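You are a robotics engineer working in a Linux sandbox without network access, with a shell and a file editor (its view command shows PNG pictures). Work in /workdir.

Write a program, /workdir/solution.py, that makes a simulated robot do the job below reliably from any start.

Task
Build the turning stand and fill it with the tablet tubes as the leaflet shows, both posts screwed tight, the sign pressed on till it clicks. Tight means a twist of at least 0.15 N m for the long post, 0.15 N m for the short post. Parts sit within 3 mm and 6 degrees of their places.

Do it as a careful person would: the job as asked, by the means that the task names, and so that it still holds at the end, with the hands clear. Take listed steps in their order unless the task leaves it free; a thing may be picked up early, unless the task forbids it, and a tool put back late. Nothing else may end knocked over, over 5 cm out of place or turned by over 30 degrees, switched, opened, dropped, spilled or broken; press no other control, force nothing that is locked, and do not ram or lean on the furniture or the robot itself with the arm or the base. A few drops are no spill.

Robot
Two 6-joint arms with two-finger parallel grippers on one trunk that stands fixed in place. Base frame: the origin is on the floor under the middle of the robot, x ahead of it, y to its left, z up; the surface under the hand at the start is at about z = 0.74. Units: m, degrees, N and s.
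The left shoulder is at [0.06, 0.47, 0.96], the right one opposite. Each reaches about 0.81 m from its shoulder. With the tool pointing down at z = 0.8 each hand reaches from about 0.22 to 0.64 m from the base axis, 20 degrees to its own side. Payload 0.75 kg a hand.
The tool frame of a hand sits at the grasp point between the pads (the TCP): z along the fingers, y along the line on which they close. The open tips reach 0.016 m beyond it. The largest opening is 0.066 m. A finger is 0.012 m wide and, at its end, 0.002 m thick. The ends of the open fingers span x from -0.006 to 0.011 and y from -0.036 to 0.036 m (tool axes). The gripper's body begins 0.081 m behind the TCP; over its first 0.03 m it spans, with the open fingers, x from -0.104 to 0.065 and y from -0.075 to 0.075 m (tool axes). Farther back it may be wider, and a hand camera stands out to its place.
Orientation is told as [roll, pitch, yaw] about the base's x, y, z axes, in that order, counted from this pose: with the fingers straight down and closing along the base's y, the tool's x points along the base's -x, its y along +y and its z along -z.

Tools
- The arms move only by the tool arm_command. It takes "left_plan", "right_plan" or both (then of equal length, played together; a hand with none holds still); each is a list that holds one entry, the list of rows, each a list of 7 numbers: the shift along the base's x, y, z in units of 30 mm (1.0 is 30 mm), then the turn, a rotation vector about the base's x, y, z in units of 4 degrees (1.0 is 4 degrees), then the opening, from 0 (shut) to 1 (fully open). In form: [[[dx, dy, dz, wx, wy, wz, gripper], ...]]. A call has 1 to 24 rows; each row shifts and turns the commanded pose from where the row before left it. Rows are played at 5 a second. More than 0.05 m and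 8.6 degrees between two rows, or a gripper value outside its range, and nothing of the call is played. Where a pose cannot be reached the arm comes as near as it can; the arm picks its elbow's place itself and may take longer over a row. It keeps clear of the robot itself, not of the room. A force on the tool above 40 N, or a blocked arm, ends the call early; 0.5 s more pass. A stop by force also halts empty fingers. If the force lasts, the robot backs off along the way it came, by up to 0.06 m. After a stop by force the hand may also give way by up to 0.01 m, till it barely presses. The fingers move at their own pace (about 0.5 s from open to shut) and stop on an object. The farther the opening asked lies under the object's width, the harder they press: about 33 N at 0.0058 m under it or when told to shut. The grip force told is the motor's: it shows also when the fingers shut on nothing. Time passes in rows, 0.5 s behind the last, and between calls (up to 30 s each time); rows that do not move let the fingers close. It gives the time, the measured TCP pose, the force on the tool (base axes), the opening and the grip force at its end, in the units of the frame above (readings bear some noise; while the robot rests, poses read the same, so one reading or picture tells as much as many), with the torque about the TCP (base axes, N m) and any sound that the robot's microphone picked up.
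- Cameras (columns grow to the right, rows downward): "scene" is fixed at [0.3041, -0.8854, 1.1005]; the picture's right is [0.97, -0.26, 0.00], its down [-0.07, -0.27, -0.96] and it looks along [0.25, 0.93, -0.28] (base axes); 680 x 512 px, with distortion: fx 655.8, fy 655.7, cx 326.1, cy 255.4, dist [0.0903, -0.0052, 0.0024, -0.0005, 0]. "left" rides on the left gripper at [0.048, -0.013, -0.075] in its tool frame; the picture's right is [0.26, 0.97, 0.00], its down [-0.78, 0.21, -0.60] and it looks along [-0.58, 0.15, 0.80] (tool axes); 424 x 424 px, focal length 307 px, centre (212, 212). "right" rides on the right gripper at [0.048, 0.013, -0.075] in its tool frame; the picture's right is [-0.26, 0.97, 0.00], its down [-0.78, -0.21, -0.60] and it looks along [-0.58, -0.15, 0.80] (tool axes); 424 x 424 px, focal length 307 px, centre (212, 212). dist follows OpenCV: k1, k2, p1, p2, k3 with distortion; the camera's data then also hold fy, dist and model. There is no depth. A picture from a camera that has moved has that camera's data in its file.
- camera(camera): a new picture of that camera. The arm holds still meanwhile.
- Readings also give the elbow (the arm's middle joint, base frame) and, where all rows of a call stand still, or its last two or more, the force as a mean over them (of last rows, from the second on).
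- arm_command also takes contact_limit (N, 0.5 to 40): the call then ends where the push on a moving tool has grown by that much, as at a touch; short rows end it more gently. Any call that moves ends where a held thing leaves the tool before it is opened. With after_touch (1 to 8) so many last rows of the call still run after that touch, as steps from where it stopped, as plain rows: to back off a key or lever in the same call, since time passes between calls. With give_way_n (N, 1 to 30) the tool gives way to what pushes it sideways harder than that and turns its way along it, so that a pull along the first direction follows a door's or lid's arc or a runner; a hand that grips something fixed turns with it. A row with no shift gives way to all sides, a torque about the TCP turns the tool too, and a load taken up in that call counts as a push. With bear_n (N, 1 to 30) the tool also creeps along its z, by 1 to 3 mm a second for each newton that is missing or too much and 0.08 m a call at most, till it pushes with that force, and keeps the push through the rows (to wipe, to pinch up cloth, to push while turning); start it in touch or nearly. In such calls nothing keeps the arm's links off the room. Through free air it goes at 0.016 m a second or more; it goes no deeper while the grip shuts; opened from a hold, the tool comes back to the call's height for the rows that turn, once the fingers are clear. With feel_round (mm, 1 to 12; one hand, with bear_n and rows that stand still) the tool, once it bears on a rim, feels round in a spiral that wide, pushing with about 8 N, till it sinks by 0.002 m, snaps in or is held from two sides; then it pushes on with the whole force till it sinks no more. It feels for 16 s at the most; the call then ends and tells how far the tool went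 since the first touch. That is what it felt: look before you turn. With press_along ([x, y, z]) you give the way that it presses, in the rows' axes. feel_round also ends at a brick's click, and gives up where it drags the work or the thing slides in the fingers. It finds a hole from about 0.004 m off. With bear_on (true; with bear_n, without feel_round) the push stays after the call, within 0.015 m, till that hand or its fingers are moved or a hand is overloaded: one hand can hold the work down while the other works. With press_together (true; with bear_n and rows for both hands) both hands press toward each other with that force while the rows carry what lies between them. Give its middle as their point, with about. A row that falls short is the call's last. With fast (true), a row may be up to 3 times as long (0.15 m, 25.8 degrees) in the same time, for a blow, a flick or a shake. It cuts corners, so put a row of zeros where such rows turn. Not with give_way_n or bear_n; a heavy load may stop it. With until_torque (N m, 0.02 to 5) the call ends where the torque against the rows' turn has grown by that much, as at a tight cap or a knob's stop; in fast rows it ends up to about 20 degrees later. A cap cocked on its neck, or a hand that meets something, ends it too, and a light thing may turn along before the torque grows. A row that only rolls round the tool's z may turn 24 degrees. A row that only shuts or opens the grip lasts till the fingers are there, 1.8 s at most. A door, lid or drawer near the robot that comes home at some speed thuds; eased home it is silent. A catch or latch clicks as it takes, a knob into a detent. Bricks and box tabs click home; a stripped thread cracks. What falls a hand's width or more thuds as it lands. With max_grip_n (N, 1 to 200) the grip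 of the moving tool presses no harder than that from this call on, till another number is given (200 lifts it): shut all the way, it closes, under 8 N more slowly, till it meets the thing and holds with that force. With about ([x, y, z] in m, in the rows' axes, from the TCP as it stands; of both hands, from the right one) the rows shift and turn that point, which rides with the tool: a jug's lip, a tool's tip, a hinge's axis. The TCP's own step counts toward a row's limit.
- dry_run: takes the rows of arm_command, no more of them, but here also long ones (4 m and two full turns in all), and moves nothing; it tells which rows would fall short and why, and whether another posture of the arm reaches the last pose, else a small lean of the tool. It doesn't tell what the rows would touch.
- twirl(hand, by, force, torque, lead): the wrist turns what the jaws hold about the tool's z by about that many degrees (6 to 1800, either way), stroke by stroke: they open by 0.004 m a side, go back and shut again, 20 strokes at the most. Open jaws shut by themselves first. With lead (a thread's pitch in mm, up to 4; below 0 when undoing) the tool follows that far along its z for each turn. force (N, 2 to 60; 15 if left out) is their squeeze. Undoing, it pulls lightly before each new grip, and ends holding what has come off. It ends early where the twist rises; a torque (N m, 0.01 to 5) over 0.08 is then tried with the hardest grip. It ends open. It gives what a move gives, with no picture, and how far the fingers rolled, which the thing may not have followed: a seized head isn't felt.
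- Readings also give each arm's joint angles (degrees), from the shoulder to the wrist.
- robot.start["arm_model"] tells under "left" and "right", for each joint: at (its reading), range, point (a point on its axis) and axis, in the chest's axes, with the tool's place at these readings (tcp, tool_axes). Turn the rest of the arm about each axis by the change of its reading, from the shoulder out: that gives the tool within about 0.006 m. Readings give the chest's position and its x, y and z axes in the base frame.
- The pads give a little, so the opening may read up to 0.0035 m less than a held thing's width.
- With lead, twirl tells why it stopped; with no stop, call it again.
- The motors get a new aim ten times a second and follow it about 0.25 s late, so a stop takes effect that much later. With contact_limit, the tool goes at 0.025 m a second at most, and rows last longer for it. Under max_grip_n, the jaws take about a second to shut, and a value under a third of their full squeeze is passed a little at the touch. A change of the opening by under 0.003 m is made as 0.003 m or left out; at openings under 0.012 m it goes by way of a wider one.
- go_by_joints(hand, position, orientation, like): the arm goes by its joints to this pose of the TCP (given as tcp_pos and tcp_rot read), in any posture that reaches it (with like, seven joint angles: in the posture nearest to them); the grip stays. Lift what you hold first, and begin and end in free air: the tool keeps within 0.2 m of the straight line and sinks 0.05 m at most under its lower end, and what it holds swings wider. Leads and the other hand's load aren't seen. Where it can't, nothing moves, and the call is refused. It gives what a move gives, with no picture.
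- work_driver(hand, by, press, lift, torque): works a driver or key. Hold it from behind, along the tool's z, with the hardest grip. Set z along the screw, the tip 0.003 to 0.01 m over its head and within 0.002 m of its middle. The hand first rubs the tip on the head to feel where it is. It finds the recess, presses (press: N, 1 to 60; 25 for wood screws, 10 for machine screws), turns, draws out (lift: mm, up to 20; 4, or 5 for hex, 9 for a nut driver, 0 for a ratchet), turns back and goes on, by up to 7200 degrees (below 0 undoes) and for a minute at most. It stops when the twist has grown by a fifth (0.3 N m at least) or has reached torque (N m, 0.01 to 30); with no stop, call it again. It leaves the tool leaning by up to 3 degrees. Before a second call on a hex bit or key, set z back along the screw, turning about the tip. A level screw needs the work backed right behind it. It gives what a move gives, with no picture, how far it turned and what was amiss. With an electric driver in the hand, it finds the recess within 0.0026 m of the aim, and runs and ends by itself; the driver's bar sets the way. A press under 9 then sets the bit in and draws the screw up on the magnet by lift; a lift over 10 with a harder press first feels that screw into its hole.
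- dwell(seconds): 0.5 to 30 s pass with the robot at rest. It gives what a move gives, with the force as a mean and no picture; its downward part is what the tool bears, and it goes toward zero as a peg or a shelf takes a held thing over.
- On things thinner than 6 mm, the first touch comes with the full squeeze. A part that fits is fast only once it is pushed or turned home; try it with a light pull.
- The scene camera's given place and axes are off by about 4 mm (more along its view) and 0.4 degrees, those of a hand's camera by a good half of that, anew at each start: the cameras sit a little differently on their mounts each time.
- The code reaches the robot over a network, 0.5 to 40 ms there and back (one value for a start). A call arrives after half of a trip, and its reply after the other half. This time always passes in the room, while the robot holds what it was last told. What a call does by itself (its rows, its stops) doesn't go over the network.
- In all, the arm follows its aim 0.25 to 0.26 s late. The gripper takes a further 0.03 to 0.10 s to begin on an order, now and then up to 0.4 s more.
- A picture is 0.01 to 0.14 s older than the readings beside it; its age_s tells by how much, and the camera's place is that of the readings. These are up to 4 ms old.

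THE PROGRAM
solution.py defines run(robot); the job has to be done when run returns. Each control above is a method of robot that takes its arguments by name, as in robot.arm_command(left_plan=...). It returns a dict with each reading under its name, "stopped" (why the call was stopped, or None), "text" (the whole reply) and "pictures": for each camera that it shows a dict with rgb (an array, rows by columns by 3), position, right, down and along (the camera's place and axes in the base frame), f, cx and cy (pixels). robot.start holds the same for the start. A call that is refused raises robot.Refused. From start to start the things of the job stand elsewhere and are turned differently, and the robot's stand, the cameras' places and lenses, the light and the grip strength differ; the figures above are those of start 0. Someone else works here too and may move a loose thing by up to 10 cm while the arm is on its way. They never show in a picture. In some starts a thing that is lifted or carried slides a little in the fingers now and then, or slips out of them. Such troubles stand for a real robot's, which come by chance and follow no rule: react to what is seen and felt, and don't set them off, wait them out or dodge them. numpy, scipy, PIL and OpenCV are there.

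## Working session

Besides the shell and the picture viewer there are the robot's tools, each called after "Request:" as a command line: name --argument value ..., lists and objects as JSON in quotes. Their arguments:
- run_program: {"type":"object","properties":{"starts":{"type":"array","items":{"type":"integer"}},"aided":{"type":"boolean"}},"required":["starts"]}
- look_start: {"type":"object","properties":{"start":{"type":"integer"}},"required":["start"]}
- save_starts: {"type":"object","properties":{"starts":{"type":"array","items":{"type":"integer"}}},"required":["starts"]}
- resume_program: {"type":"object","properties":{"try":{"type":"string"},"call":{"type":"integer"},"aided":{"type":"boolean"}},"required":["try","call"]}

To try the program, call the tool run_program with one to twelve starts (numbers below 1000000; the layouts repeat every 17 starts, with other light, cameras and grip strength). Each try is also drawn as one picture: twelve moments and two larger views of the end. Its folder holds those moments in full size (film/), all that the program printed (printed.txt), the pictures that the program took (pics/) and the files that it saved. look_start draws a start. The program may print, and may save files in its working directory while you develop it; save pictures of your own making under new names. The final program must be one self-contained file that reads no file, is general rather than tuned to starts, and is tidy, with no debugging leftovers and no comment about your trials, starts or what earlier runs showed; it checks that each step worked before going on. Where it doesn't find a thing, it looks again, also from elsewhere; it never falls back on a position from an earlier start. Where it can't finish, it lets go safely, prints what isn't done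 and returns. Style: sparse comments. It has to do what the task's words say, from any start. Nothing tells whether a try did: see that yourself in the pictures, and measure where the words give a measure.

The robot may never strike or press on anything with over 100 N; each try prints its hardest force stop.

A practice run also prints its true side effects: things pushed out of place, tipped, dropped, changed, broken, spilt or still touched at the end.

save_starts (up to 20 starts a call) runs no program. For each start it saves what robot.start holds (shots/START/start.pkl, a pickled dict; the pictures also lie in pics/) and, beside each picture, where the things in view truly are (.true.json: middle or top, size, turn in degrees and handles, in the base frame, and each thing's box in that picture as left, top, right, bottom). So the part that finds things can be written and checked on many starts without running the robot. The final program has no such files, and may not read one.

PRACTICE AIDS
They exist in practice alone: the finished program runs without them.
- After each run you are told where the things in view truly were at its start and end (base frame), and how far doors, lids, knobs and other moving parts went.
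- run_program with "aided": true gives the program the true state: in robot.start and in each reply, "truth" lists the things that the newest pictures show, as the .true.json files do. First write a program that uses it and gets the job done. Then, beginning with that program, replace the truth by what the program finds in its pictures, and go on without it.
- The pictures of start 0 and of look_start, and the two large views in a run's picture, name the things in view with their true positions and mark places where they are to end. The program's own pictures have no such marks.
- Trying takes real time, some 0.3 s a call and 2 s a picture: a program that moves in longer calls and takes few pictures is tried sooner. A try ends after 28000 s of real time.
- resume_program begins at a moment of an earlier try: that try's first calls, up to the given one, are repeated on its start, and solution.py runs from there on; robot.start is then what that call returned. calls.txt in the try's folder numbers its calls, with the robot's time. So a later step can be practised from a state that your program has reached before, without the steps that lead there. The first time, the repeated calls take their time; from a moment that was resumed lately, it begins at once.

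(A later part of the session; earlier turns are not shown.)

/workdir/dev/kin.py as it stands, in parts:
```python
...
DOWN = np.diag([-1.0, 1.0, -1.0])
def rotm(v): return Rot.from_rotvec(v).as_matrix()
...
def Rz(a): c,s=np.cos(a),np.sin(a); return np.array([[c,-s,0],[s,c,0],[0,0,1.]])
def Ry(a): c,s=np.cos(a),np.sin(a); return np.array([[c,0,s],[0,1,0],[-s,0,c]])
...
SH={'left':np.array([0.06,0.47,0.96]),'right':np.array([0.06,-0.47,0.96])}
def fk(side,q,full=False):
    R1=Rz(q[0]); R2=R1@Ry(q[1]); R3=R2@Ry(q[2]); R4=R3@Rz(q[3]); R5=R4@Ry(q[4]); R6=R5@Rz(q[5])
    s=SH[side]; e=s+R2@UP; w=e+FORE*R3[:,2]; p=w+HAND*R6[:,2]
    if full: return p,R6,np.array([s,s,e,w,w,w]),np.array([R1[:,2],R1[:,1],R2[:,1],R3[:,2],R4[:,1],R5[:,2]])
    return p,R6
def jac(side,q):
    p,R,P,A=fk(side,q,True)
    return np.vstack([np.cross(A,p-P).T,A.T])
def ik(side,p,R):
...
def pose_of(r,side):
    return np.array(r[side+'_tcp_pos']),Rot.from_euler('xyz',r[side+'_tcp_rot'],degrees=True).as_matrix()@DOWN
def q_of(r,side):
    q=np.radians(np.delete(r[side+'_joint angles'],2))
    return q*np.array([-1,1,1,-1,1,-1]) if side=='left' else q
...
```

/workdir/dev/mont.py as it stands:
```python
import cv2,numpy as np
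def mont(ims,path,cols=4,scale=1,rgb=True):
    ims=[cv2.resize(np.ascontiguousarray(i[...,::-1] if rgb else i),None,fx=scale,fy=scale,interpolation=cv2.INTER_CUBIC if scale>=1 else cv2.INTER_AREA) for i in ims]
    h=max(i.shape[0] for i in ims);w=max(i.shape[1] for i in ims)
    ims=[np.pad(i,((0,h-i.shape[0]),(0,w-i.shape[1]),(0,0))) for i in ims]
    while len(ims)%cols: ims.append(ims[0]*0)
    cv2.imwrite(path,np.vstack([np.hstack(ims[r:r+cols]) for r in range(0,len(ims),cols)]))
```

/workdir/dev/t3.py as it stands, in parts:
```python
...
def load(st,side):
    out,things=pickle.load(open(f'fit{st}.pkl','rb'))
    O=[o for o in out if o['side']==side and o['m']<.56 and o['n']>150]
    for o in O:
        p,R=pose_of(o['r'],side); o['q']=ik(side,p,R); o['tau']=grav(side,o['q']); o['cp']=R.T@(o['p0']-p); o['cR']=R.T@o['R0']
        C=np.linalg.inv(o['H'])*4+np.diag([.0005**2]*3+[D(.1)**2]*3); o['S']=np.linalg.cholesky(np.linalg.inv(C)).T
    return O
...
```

Request:
run_program --starts '[3]' --aided true

```text
start 3: the program ran to its end; ended at 199 s after 220 calls; force stops 0; side effects: none; picture: runs/005_start3/film.png
truly, at the start (base frame, m): stand foot middle [0.559, -0.003, 0.778], turned -137.0 degrees; brass bearing middle [0.329, 0.438, 0.745], turned -9.0 degrees; orange turntable middle [0.357, 0.248, 0.759], turned -75.0 degrees; orange tablet tube middle [0.426, 0.026, 0.782], turned 109.0 degrees; orange tablet tube middle [0.383, -0.261, 0.782], turned 83.0 degrees; orange tablet tube middle [0.395, -0.332, 0.782], turned -77.0 degrees; orange tablet tube middle [0.425, -0.17, 0.782], turned 101.0 degrees; orange tablet tube middle [0.328, -0.047, 0.782], turned -13.0 degrees; blue turntable middle [0.574, 0.211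, 0.759], turned -78.0 degrees; blue tablet tube middle [0.539, -0.205, 0.782], turned 69.0 degrees; blue tablet tube middle [0.355, -0.183, 0.782], turned -94.0 degrees; blue tablet tube middle [0.456, -0.382, 0.782], turned 123.0 degrees; blue tablet tube middle [0.455, -0.318, 0.782], turned -98.0 degrees; blue tablet tube middle [0.343, 0.026, 0.782], turned -140.0 degrees; long post middle [0.428, 0.375, 0.809], turned -81.0 degrees; short post middle [0.366, 0.367, 0.784], turned -34.0 degrees
truly, at the end (base frame, m): stand foot middle [0.559, -0.003, 0.778], turned -137.0 degrees; brass bearing middle [0.329, 0.438, 0.745], turned -9.0 degrees; orange turntable middle [0.357, 0.247, 0.759], turned -76.0 degrees; orange tablet tube middle [0.426, 0.026, 0.782], turned 109.0 degrees; orange tablet tube middle [0.425, -0.17, 0.782], turned 101.0 degrees; orange tablet tube middle [0.328, -0.047, 0.782], turned -13.0 degrees; blue turntable middle [0.574, 0.211, 0.759], turned -78.0 degrees; blue tablet tube middle [0.539, -0.205, 0.782], turned 69.0 degrees; blue tablet tube middle [0.343, 0.026, 0.782], turned -140.0 degrees; long post middle [0.427, 0.376, 0.809], turned -81.0 degrees; short post middle [0.366, 0.367, 0.784], turned -34.0 degrees; round offer sign middle [0.607, 0.438, 0.762], turned -39.0 degrees; brown price tag middle [0.344, 0.57, 0.758], turned -90.0 degrees; small lutein bottle middle [0.444, 0.57, 0.782], turned -125.0 degrees; small iron bottle middle [0.544, 0.57, 0.782], turned -110.0 degrees; small lutein bottle middle [0.544, 0.665, 0.782], turned -75.0 degrees
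  0.22 -0.49] 0.0512 29.0 [-10.8, 0.2, 3.4]
grip 1 0.0659 0.1
left [-0.24 -0.26 -1.52  0.82  0.66 -0.57] 0.0659 0.1 [0.9, -0.2, -4.2]
left [-0.18 -0.49 -1.21  0.75  0.58 -0.4 ] 0.0659 0.0 [-0.1, 0.4, -5.4]
left [-0.23 -1.15  0.32  0.73 -0.38  0.25] 0.0659 0.1 [-3.6, -0.2, -4.5]
left [-0.61 -0.59  0.23  0.74 -0.46 -0.66] 0.0659 0.1 [9.2, -1.2, 0.7]
left [-0.27  0.31 -0.29  0.74 -0.12 -0.74] 0.0659 0.0 [0.5, 0.3, 2.7]
left [-0.22  0.36 -0.52  0.78  0.06 -0.74] 0.0659 0.0 [0.8, 0.4, 2.9]
left [-0.16  0.8  -0.77  0.71 -0.24 -0.74] 0.0659 0.1 [1.5, -0.1, 3.5]
grip 0 0.0234 28.9
left [-0.15  0.    0.15  0.81 -1.05 -0.6 ] 0.0234 28.6 [-0.7, -1.2, -7.0]
left [-0.17 -0.62  0.9   0.54 -1.28 -0.27] 0.0234 28.8 [0.4, 0.9, -5.6]
left [ 0.02 -4.85  9.11  1.22 -5.23  0.55] 0.0234 29.1 [-5.7, 4.2, -3.2]
left [-0.66 -1.27  0.6   1.72 -1.38 -1.26] 0.0234 29.4 [6.8, -5.3, 1.8]
left [-0.59 -0.16  1.02  0.93 -1.18 -0.95] 0.0234 29.1 [-8.2, 2.0, -3.4]
left [-0.23  0.62 -0.78  0.7  -0.24 -0.74] 0.0234 28.9 [0.7, 0.3, 2.1]
left [-0.26  0.68 -0.75  0.72 -0.34 -0.73] 0.0234 29.3 [1.3, 1.3, 6.3]
grip 1 0.0659 0.1
left [-0.28 -0.19  0.34  0.77 -0.85 -0.77] 0.0659 0.0 [1.4, 0.2, -4.9]
left [-0.29 -0.01  0.06  0.73 -0.76 -0.73] 0.0659 0.0 [0.2, 0.0, -5.1]
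left [-0.33 -0.62  0.58  0.74 -0.67 -0.48] 0.0659 0.1 [0.5, -0.1, -4.6]
left [-0.76 -0.14  0.19  0.63 -0.65 -0.41] 0.0659 0.1 [6.5, -4.6, 0.6]
left [-0.55  0.85 -0.86  0.83 -0.58 -0.85] 0.0659 0.1 [1.3, -0.7, 3.7]
left [-0.55  1.38 -1.34  1.06 -0.53 -0.91] 0.0659 0.1 [1.2, -1.5, 2.2]
left [-0.54  0.86 -0.31  1.05 -0.44 -1.  ] 0.0659 0.0 [-4.6, 4.2, 3.0]
grip 0 0.025 28.7
left [-0.25  0.2  -0.4   0.85 -0.49 -0.83] 0.025 28.7 [1.0, 0.3, -6.8]
left [-0.2  -0.2   0.51  0.63 -1.02 -0.43] 0.025 29.1 [1.1, -0.2, -6.1]
left [-0.32 -1.3   1.75  1.04 -1.13  0.01] 0.025 28.9 [-9.3, 10.2, -6.1]
left [-0.52 -1.15  0.23  1.79 -1.21 -1.17] 0.0246 29.0 [6.9, -7.8, 0.5]
left [-0.46 -0.69  0.55  0.93 -0.67 -0.75] 0.0246 29.2 [0.2, -1.2, -4.4]
left [-0.43  0.8  -1.08  1.15 -0.12 -0.83] 0.0246 29.3 [1.7, -0.5, 2.8]
left [-0.32  0.87 -0.24  1.2  -0.62 -0.99] 0.0246 28.8 [-4.4, 3.9, 3.2]
grip 1 0.0659 0.1
left [-0.31  0.2  -0.08  1.05 -0.72 -1.17] 0.0659 0.0 [0.5, 0.0, -5.5]
left [-0.32  0.1   0.02  0.82 -0.72 -0.91] 0.0659 0.1 [0.7, 1.1, -4.7]
left [-0.29 -0.23  0.5   0.63 -0.78 -0.63] 0.0659 0.1 [0.3, -0.3, -4.2]
left [-0.6   1.1  -0.54  1.25 -0.88 -1.5 ] 0.0659 0.1 [6.8, -1.9, -1.6]
left [-0.45  0.53  0.39  0.8  -1.14 -0.54] 0.0659 0.0 [0.5, 2.4, -4.6]
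```

```bash
cd /workdir/dev; python3 -c "
from mont import *
import pickle
d=pickle.load(open('../runs/005_start3/log.pkl','rb'))
L=[e for e in d['log'] if e['tag'] not in('hull','hull2','finger')]
print([e['tag'] for e in L])
mont([L[i]['pic']['rgb'] for i in (0,1,2,3,5,7,9,10,12,14,16,17,19,21,24,25)],'../v/a.png',4)
print([t for t in L[-1]['truth'] if 'sign' in t['name'] or 'bottle' in t['name'] or 'tag' in t['name']])
"; head -60 ../runs/005_start3/printed.txt | cut -c1-50 | awk 'NR%3==0'
```

```text
['foot', 'foot', 'tt', 'tt', 'sign', 'sign', 'sign', 'sign', 'sign', 'sign_under', 'sign_under', 'long', 'long', 'long', 'long', 'long', 'long_under', 'long_under', 'orange', 'orange', 'orange', 'orange', 'orange', 'orange_under', 'orange_under', 'bearing']
[]
left [ 0.36 -1.27  1.27 -1.55 -2.67  0.25] 0.0659 
left [ 0.36 -0.94  0.03 -0.83 -0.52  1.05] 0.0659 
left [ 0.09 -0.35 -0.22  0.01  0.17  0.19] 0.0659 
left [-0.22 -0.3   0.49  0.98 -1.13 -0.82] 0.0659 
left [-0.28 -0.8   1.39  0.36 -3.18  0.04] 0.0659 
left [-0.03 -1.06  1.79 -0.4  -2.87  0.71] 0.0659 
left [ 0.   -1.13  2.05  0.11 -3.66 -0.31] 0.0 22.
left [-0.16 -1.07  1.06  0.83 -1.88 -1.02] 0.0 22.
left [-0.21 -0.62 -0.03  0.61 -0.   -0.73] 0.0 22.
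left [ 0.08 -0.28 -0.04 -0.57  0.03  0.21] 0.0 22.
left [ 0.17 -0.36  0.59 -0.99 -1.78  0.93] 0.0 23.
left [ 0.46 -1.43  2.72 -0.9  -3.19  0.52] 0.0659 
left [ 0.44 -1.1   0.26 -0.91 -0.7   1.06] 0.0659 
left [ 0.01 -0.47 -0.39  0.21  0.13  0.19] 0.0659 
left [-0.19 -0.43  0.5   0.79 -1.25 -0.44] 0.0659 
left [-0.19 -1.35  2.26  0.34 -3.51 -0.  ] 0.0659 
left [ 0.01 -1.73  2.65 -0.53 -3.4   0.62] 0.0659 
grip 1 0.0659 0.1
grip 0.6 0.04 0.1
grip 0.4 0.0259 0.1
```

View /workdir/v/a.png

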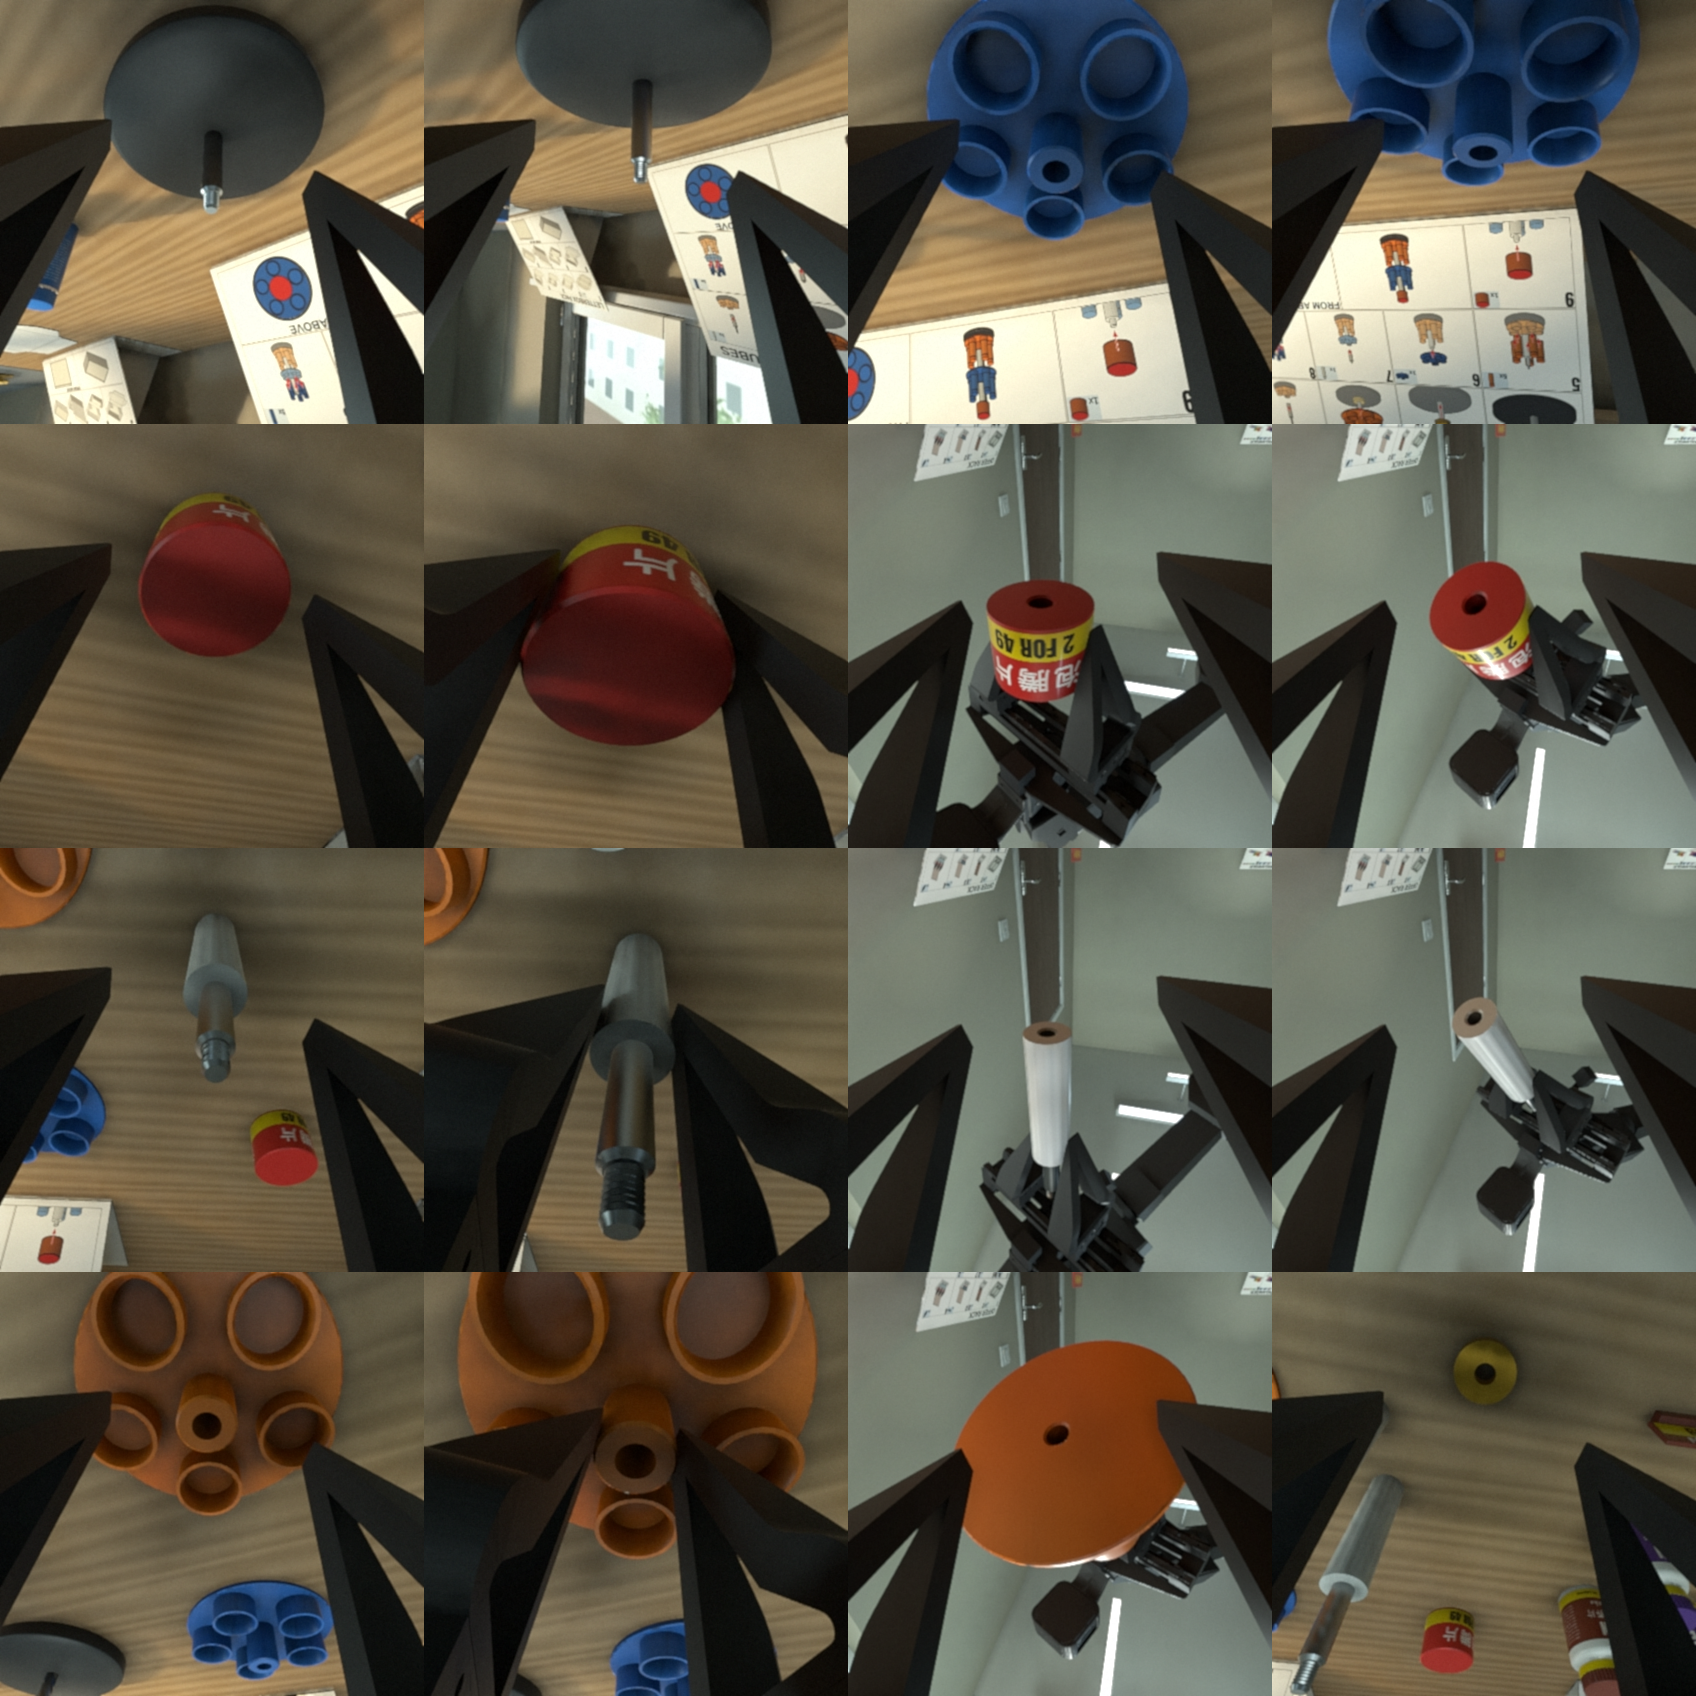

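```bash
cd /workdir/dev; cat > t4.py <<'E'
from vis import *
import pickle,sys
from scipy.optimize import least_squares
np.set_printoptions(precision=3,suppress=True,linewidth=200,floatmode='fixed',sign=' ')
def feats(side,q):
    p,R,P,A=fk(side,q,True); g=np.array([0,0,-1.])
    R2=Rz(q[0])@Ry(q[1])
    lev=[(R2[:,2],1),(R2[:,0],1),(A[3],2),(R[:,2],4),(R[:,0],5)]
    return np.array([[A[j]@np.cross(l,g)*(k>=j) for l,k in lev] for j in range(6)])
for st in (0,3,9):
  d=pickle.load(open(f'../runs/004_start{st}/log.pkl','rb'))
  for side in SH:
    L=[e for e in d['log'] if e['cam']==side]; p0,R0=pose_of(d['start'],side)
    Q=np.array([q_of(e['r'],side) for e in L]); G=np.array([feats(side,q) for q in Q])
    T=np.array([jac(side,q).T@np.r_[e['r'][side+'_contact_force'],e['r'][side+'_torque']] for q,e in zip(Q,L)])
    def res(x,show=False):
        E=np.degrees(np.array([ik(side,e['cmd'][0]+x[:3]/1000,e['cmd'][1]@R0.T@rotm(np.radians(x[3:]))@DOWN) for e in L])-Q); r=[]
        for j in range(6):
            X=np.c_[T[:,j],G[:,j]]; w=np.ones(len(X))
            for it in range(4):
                c=np.linalg.lstsq(X*w[:,None],E[:,j]*w,rcond=1e-6)[0]; e=E[:,j]-X@c; w=1/np.sqrt(1+(e/.15)**2)
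            r.append(e)
            if show: print('  J',j+1,c,'res %.3f max %.2f'%(np.median(abs(e))*1.48,abs(e).max()),'fric',np.percentile(T[:,j],[15,85]))
        return np.concatenate(r)
    s=least_squares(res,np.zeros(6),loss='soft_l1',f_scale=.1); print(st,side,s.x); 
    if side=='left' or st==0: res(s.x,True)
E
python3 t4.py
```

```text
0 left [-0.010  1.291 10.316 -0.003  0.148 -0.149]
  J 1 [-0.574  0.000  0.000  0.000  0.000  0.000] res 0.261 max 0.84 fric [-0.390  0.435]
  J 2 [ 0.147  0.243  0.431 -1.176 -0.740 -0.093] res 0.438 max 1.05 fric [-0.152  1.533]
  J 3 [-0.235  0.000  0.000 -0.065 -0.764  0.243] res 0.328 max 1.27 fric [-2.320  3.327]
  J 4 [ 0.158 -0.000  0.000  0.000 -1.751 -0.148] res 0.150 max 0.56 fric [-0.221  0.228]
  J 5 [ 0.072  0.000  0.000  0.000 -0.152 -0.104] res 0.284 max 1.36 fric [-1.264  2.306]
  J 6 [-3.236  0.000  0.000  0.000  0.000  0.557] res 0.292 max 0.74 fric [-0.107  0.130]
0 right [ 1.194  0.408  7.967  0.165 -0.133  0.363]
  J 1 [-0.457  0.000  0.000  0.000  0.000  0.000] res 0.199 max 0.66 fric [-0.405  0.465]
  J 2 [ 0.292 -0.610 -1.804  0.919 -0.364 -0.293] res 0.399 max 1.63 fric [-0.255  1.402]
  J 3 [-0.133  0.000  0.000 -0.773  0.113 -0.023] res 0.357 max 0.83 fric [-2.822  3.547]
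  J 4 [-0.042  0.000  0.000  0.000 -1.146  0.247] res 0.171 max 0.70 fric [-0.113  0.209]
  J 5 [ 0.011  0.000  0.000  0.000 -0.457  0.060] res 0.239 max 0.69 fric [-1.667  2.255]
  J 6 [-3.513  0.000  0.000  0.000  0.000 -0.224] res 0.176 max 0.72 fric [-0.118  0.142]
3 left [ 2.054 -0.771 10.344 -0.237 -0.021 -0.173]
  J 1 [-0.169  0.000  0.000  0.000  0.000  0.000] res 0.231 max 0.88 fric [-0.412  0.449]
  J 2 [-0.111  0.434 -4.219  3.330  0.075 -0.152] res 0.627 max 1.42 fric [-0.123  1.359]
  J 3 [-0.192  0.000  0.000 -0.522 -0.238 -0.078] res 0.338 max 0.80 fric [-2.190  3.178]
  J 4 [-0.011  0.000  0.000  0.000 -1.532 -0.096] res 0.139 max 0.52 fric [-0.209  0.221]
  J 5 [ 0.077  0.000  0.000  0.000 -0.610 -0.177] res 0.287 max 1.01 fric [-1.370  2.078]
  J 6 [-2.511  0.000  0.000  0.000  0.000  0.317] res 0.266 max 0.97 fric [-0.118  0.143]
3 right [ 0.337  0.322  8.292  0.031  0.059  0.284]
9 left [ 1.734 -2.152  8.137 -0.249  0.263 -0.314]
  J 1 [-0.402  0.000  0.000  0.000  0.000  0.000] res 0.318 max 0.65 fric [-0.360  0.329]
  J 2 [-0.060 -0.431 -6.228  6.208 -0.886 -0.021] res 0.361 max 1.25 fric [-0.055  1.447]
  J 3 [-0.173 -0.000  0.000 -1.388  0.229 -0.184] res 0.422 max 1.48 fric [-2.478  3.457]
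  J 4 [ 0.310 -0.000  0.000  0.000 -1.493 -0.251] res 0.190 max 0.51 fric [-0.218  0.202]
  J 5 [ 0.036 -0.000  0.000  0.000 -0.587 -0.287] res 0.318 max 1.03 fric [-1.500  2.331]
  J 6 [-3.373  0.000  0.000  0.000  0.000  1.109] res 0.305 max 0.92 fric [-0.107  0.129]
9 right [ 1.657  1.479  8.726  0.132 -0.027  0.245]
```

```bash
cd /workdir/dev; sed -i "s/^    def res(x,show=False):/    T2=np.array([jac(side,q)[3:].T@e['r'][side+'_torque'] for q,e in zip(Q,L)]); T=T-T2\n    def res(x,show=False):/; s/X=np.c_\[T\[:,j\],G\[:,j\]\]/X=np.c_[T[:,j],T2[:,j],G[:,j]]/; s/np.percentile(T\[:,j\],\[15,85\])/np.percentile(T[:,j],[15,85]),np.percentile(T2[:,j],[15,85])/; s/for st in (0,3,9)/for st in (0,)/" t4.py; python3 t4.py
cat > t5.py <<'E'
from kin import *
import re
np.set_printoptions(precision=2,suppress=True,linewidth=200,floatmode='fixed',sign=' ')
p=np.array([0.2827,0.0637,1.0552])+[0.001,0,0.0095]; R=DOWN.copy()
for i,l in enumerate(open('../runs/003_start0/printed.txt')):
    if ' real ' not in l: continue
    tag=l.split(' real ')[0]; v=[eval(x) for x in re.findall(r'\[[^\]]*\]',l)]
    if tag=='y+150': p[1]+=.15
    if tag=='x+150': p[0]+=.15
    if tag.startswith('ax'):
        a=int(tag[2]); s=int(tag[4:6])
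        if a<3: p[a]+=s*.0015
        else: R=rotm(np.eye(3)[a-3]*np.radians(s))@R
    q=np.radians(np.delete(v[4],2))*[-1,1,1,-1,1,-1]; J=jac('left',q)
    if i%4==0 or i<3: print('%14s'%tag,np.degrees(ik('left',p,R)-q),J[:3].T@v[2],J[3:].T@v[3])
    if i>112: break
E
python3 t5.py
```

```text
0 left [-0.333  1.533 10.447  0.002  0.140 -0.149]
  J 1 [-0.553 -0.086  0.000  0.000  0.000  0.000  0.000] res 0.220 max 0.89 fric [-0.355  0.528] [-0.120  0.100]
  J 2 [ 0.009 -2.088 -0.406 -0.172 -0.490 -0.679  0.017] res 0.308 max 1.07 fric [-0.338  1.623] [-0.121  0.149]
  J 3 [-0.232 -0.050  0.000  0.000  0.033 -0.827  0.245] res 0.319 max 1.30 fric [-2.435  3.384] [-0.121  0.149]
  J 4 [ 0.199 -1.343  0.000  0.000  0.000 -1.417 -0.104] res 0.160 max 0.54 fric [-0.233  0.224] [-0.049  0.125]
  J 5 [ 0.006 -1.138  0.000  0.000  0.000  0.065 -0.075] res 0.225 max 1.09 fric [-1.409  2.411] [-0.116  0.154]
  J 6 [-0.000 -3.328  0.000  0.000  0.000  0.000  0.496] res 0.281 max 0.75 fric [-0.000  0.000] [-0.107  0.130]
0 right [ 1.034  0.259  8.212  0.167 -0.131  0.358]
  J 1 [-0.453 -0.492  0.000  0.000  0.000  0.000  0.000] res 0.195 max 0.66 fric [-0.312  0.431] [-0.128  0.110]
  J 2 [ 0.044 -3.706 -0.082 -0.358 -0.634  0.898 -0.281] res 0.254 max 1.17 fric [-0.393  1.487] [-0.115  0.145]
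  J 3 [-0.134 -0.087  0.000  0.000 -0.734  0.063  0.008] res 0.386 max 0.84 fric [-2.974  3.673] [-0.115  0.145]
  J 4 [-0.003 -0.193 -0.000  0.000  0.000 -1.082  0.237] res 0.172 max 0.66 fric [-0.134  0.196] [-0.083  0.094]
  J 5 [-0.010 -0.861  0.000  0.000  0.000 -0.248  0.010] res 0.253 max 0.57 fric [-1.811  2.341] [-0.113  0.145]
  J 6 [-0.000 -3.483  0.000  0.000  0.000  0.000 -0.225] res 0.169 max 0.69 fric [-0.000  0.000] [-0.118  0.142]
         start [ 0.14 -0.65 -0.81  0.00  0.16 -0.16] [ 0.26  0.01  0.09  0.11  0.08 -0.00] [ 0.01 -0.01 -0.01  0.03 -0.01 -0.01]
          zero [ 0.14 -0.65 -0.81  0.00  0.16 -0.16] [-0.02 -0.19 -0.32 -0.01 -0.18  0.00] [-0.02 -0.07 -0.07 -0.06 -0.07  0.02]
         y+150 [ 0.21 -1.18 -0.07  0.00 -0.15  0.01] [-0.24 -0.52 -2.76 -0.14 -1.58 -0.00] [ 0.11  0.10  0.10 -0.03  0.10 -0.11]
          zero [ 0.26 -0.06 -1.28  0.00  0.14  0.06] [-0.24  0.97  3.22 -0.11  2.24 -0.00] [ 0.07 -0.12 -0.12 -0.02 -0.12 -0.07]
  ax0 +1*1.5mm [ 0.48 -0.06 -1.51  0.00  0.28  0.18] [-0.23  1.31  3.20 -0.10  2.06 -0.00] [ 0.08 -0.12 -0.12  0.01 -0.12 -0.08]
  ax0 +1*1.5mm [ 0.50  0.07 -1.52  0.00  0.26  0.20] [-0.52  1.49  3.61 -0.22  2.38 -0.00] [ 0.12 -0.11 -0.11  0.03 -0.11 -0.12]
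  ax0 -1*1.5mm [ 0.08 -1.16 -0.41  0.00  0.08 -0.22] [ 0.15 -0.59 -2.91  0.07 -2.25 -0.00] [-0.03  0.15  0.15 -0.02  0.15  0.03]
  ax0 -1*1.5mm [-0.34 -1.66 -0.28  0.00 -0.06 -0.54] [ 0.26 -0.53 -3.23  0.11 -2.53  0.00] [-0.14  0.11  0.11 -0.08  0.11  0.14]
  ax1 +1*1.5mm [ 0.29 -1.25 -0.98  0.00  0.33  0.09] [-0.51 -0.71 -3.36 -0.22 -2.49 -0.00] [ 0.10  0.11  0.11 -0.01  0.11 -0.10]
  ax1 +1*1.5mm [ 0.53 -1.52 -0.32  0.00 -0.06  0.23] [-0.28 -0.37 -3.40 -0.13 -2.70 -0.00] [ 0.10  0.10  0.10  0.01  0.10 -0.10]
  ax1 -1*1.5mm [-0.11 -0.75 -1.38  0.00  0.23 -0.41] [ 0.71  1.49  2.30  0.31  1.12  0.00] [-0.08 -0.11 -0.11 -0.03 -0.11  0.08]
  ax1 -1*1.5mm [-0.34 -0.06 -1.48  0.00  0.24 -0.64] [ 0.17  0.81  2.77  0.07  1.94  0.00] [-0.11 -0.08 -0.08 -0.02 -0.08  0.11]
  ax2 +1*1.5mm [-0.34 -0.14 -1.47  0.00  0.31 -0.54] [ 0.47  0.76  2.81  0.20  2.03 -0.00] [-0.10 -0.12 -0.12 -0.04 -0.12  0.10]
  ax2 +1*1.5mm [-0.24 -0.08 -1.23  0.00  0.11 -0.54] [ 0.43  1.23  3.42  0.19  2.33  0.00] [-0.13 -0.12 -0.12 -0.01 -0.12  0.13]
  ax2 -1*1.5mm [-0.24 -0.34 -0.47  0.00 -0.09 -0.44] [ 0.64 -1.39 -1.61  0.28 -0.62  0.00] [-0.11  0.16  0.16 -0.03  0.16  0.11]
  ax2 -1*1.5mm [-0.24 -0.56 -0.28  0.00 -0.06 -0.44] [ 0.26 -0.78 -1.63  0.11 -0.98 -0.00] [-0.08  0.13  0.13 -0.04  0.13  0.08]
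    ax3 +1 deg [-0.37 -0.33 -0.96  0.30  0.01 -0.40] [ 0.48  1.57  3.48  0.11  2.17  0.00] [-0.12 -0.08 -0.08 -0.09 -0.09  0.12]
    ax3 -1 deg [ 0.54 -1.51 -0.32 -0.14 -0.13  0.09] [-0.24 -0.39 -3.07 -0.06 -2.50  0.00] [ 0.12  0.13  0.13  0.11  0.13 -0.12]
    ax4 +1 deg [ 0.45 -0.17 -1.39 -0.04  0.11 -0.04] [-0.92  1.05  3.25 -0.37  2.24 -0.00] [ 0.12 -0.11 -0.11  0.10 -0.11 -0.12]
    ax4 -1 deg [ 0.33 -0.85 -0.33  0.24 -0.19 -0.11] [-0.19 -0.56 -1.12 -0.11 -0.68  0.00] [ 0.11  0.12  0.12 -0.04  0.11 -0.11]
    ax4 -1 deg [-0.44 -1.56 -0.28  0.40 -0.26 -0.44] [ 0.12  0.27 -1.97  0.05 -1.88  0.00] [-0.15  0.02  0.02 -0.05  0.02  0.15]
    ax5 +1 deg [-0.34 -1.36 -0.68  0.00  0.04 -0.64] [ 0.13 -0.09 -2.34  0.06 -1.99  0.00] [-0.11  0.04  0.04 -0.08  0.04  0.11]
    ax5 -1 deg [-0.14 -1.26 -0.78  0.10  0.04  0.26] [-0.64 -0.63 -2.80 -0.28 -2.08  0.00] [ 0.13  0.14  0.14  0.09  0.14 -0.13]
```

```bash
cd /workdir/dev; python3 -c "
from mont import *
import pickle
d=pickle.load(open('../runs/005_start3/log.pkl','rb'))
g=lambda s:(255*(s/255.)**0.55).astype(np.uint8)
F=[e for e in d['log'] if e['tag']=='finger']
H=[e for e in d['log'] if e['tag']=='hull2']
H1=[e for e in d['log'] if e['tag']=='hull']
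print([e['r'][e['side']+'_width'] for e in F])
mont([g(e['pic']['rgb']) for e in (F[0],F[6],F[10],F[7],H[2],H[4],H[6],H[8],H[10],H1[2],H1[6],H1[21])],'../v/a.png',4)
"
```

```text
[0.0659, 0.0659, 0.0531, 0.0531, 0.04, 0.04, 0.0259, 0.0259, 0.0131, 0.0131, 0.0, 0.0, 0.0659, 0.0659]
```

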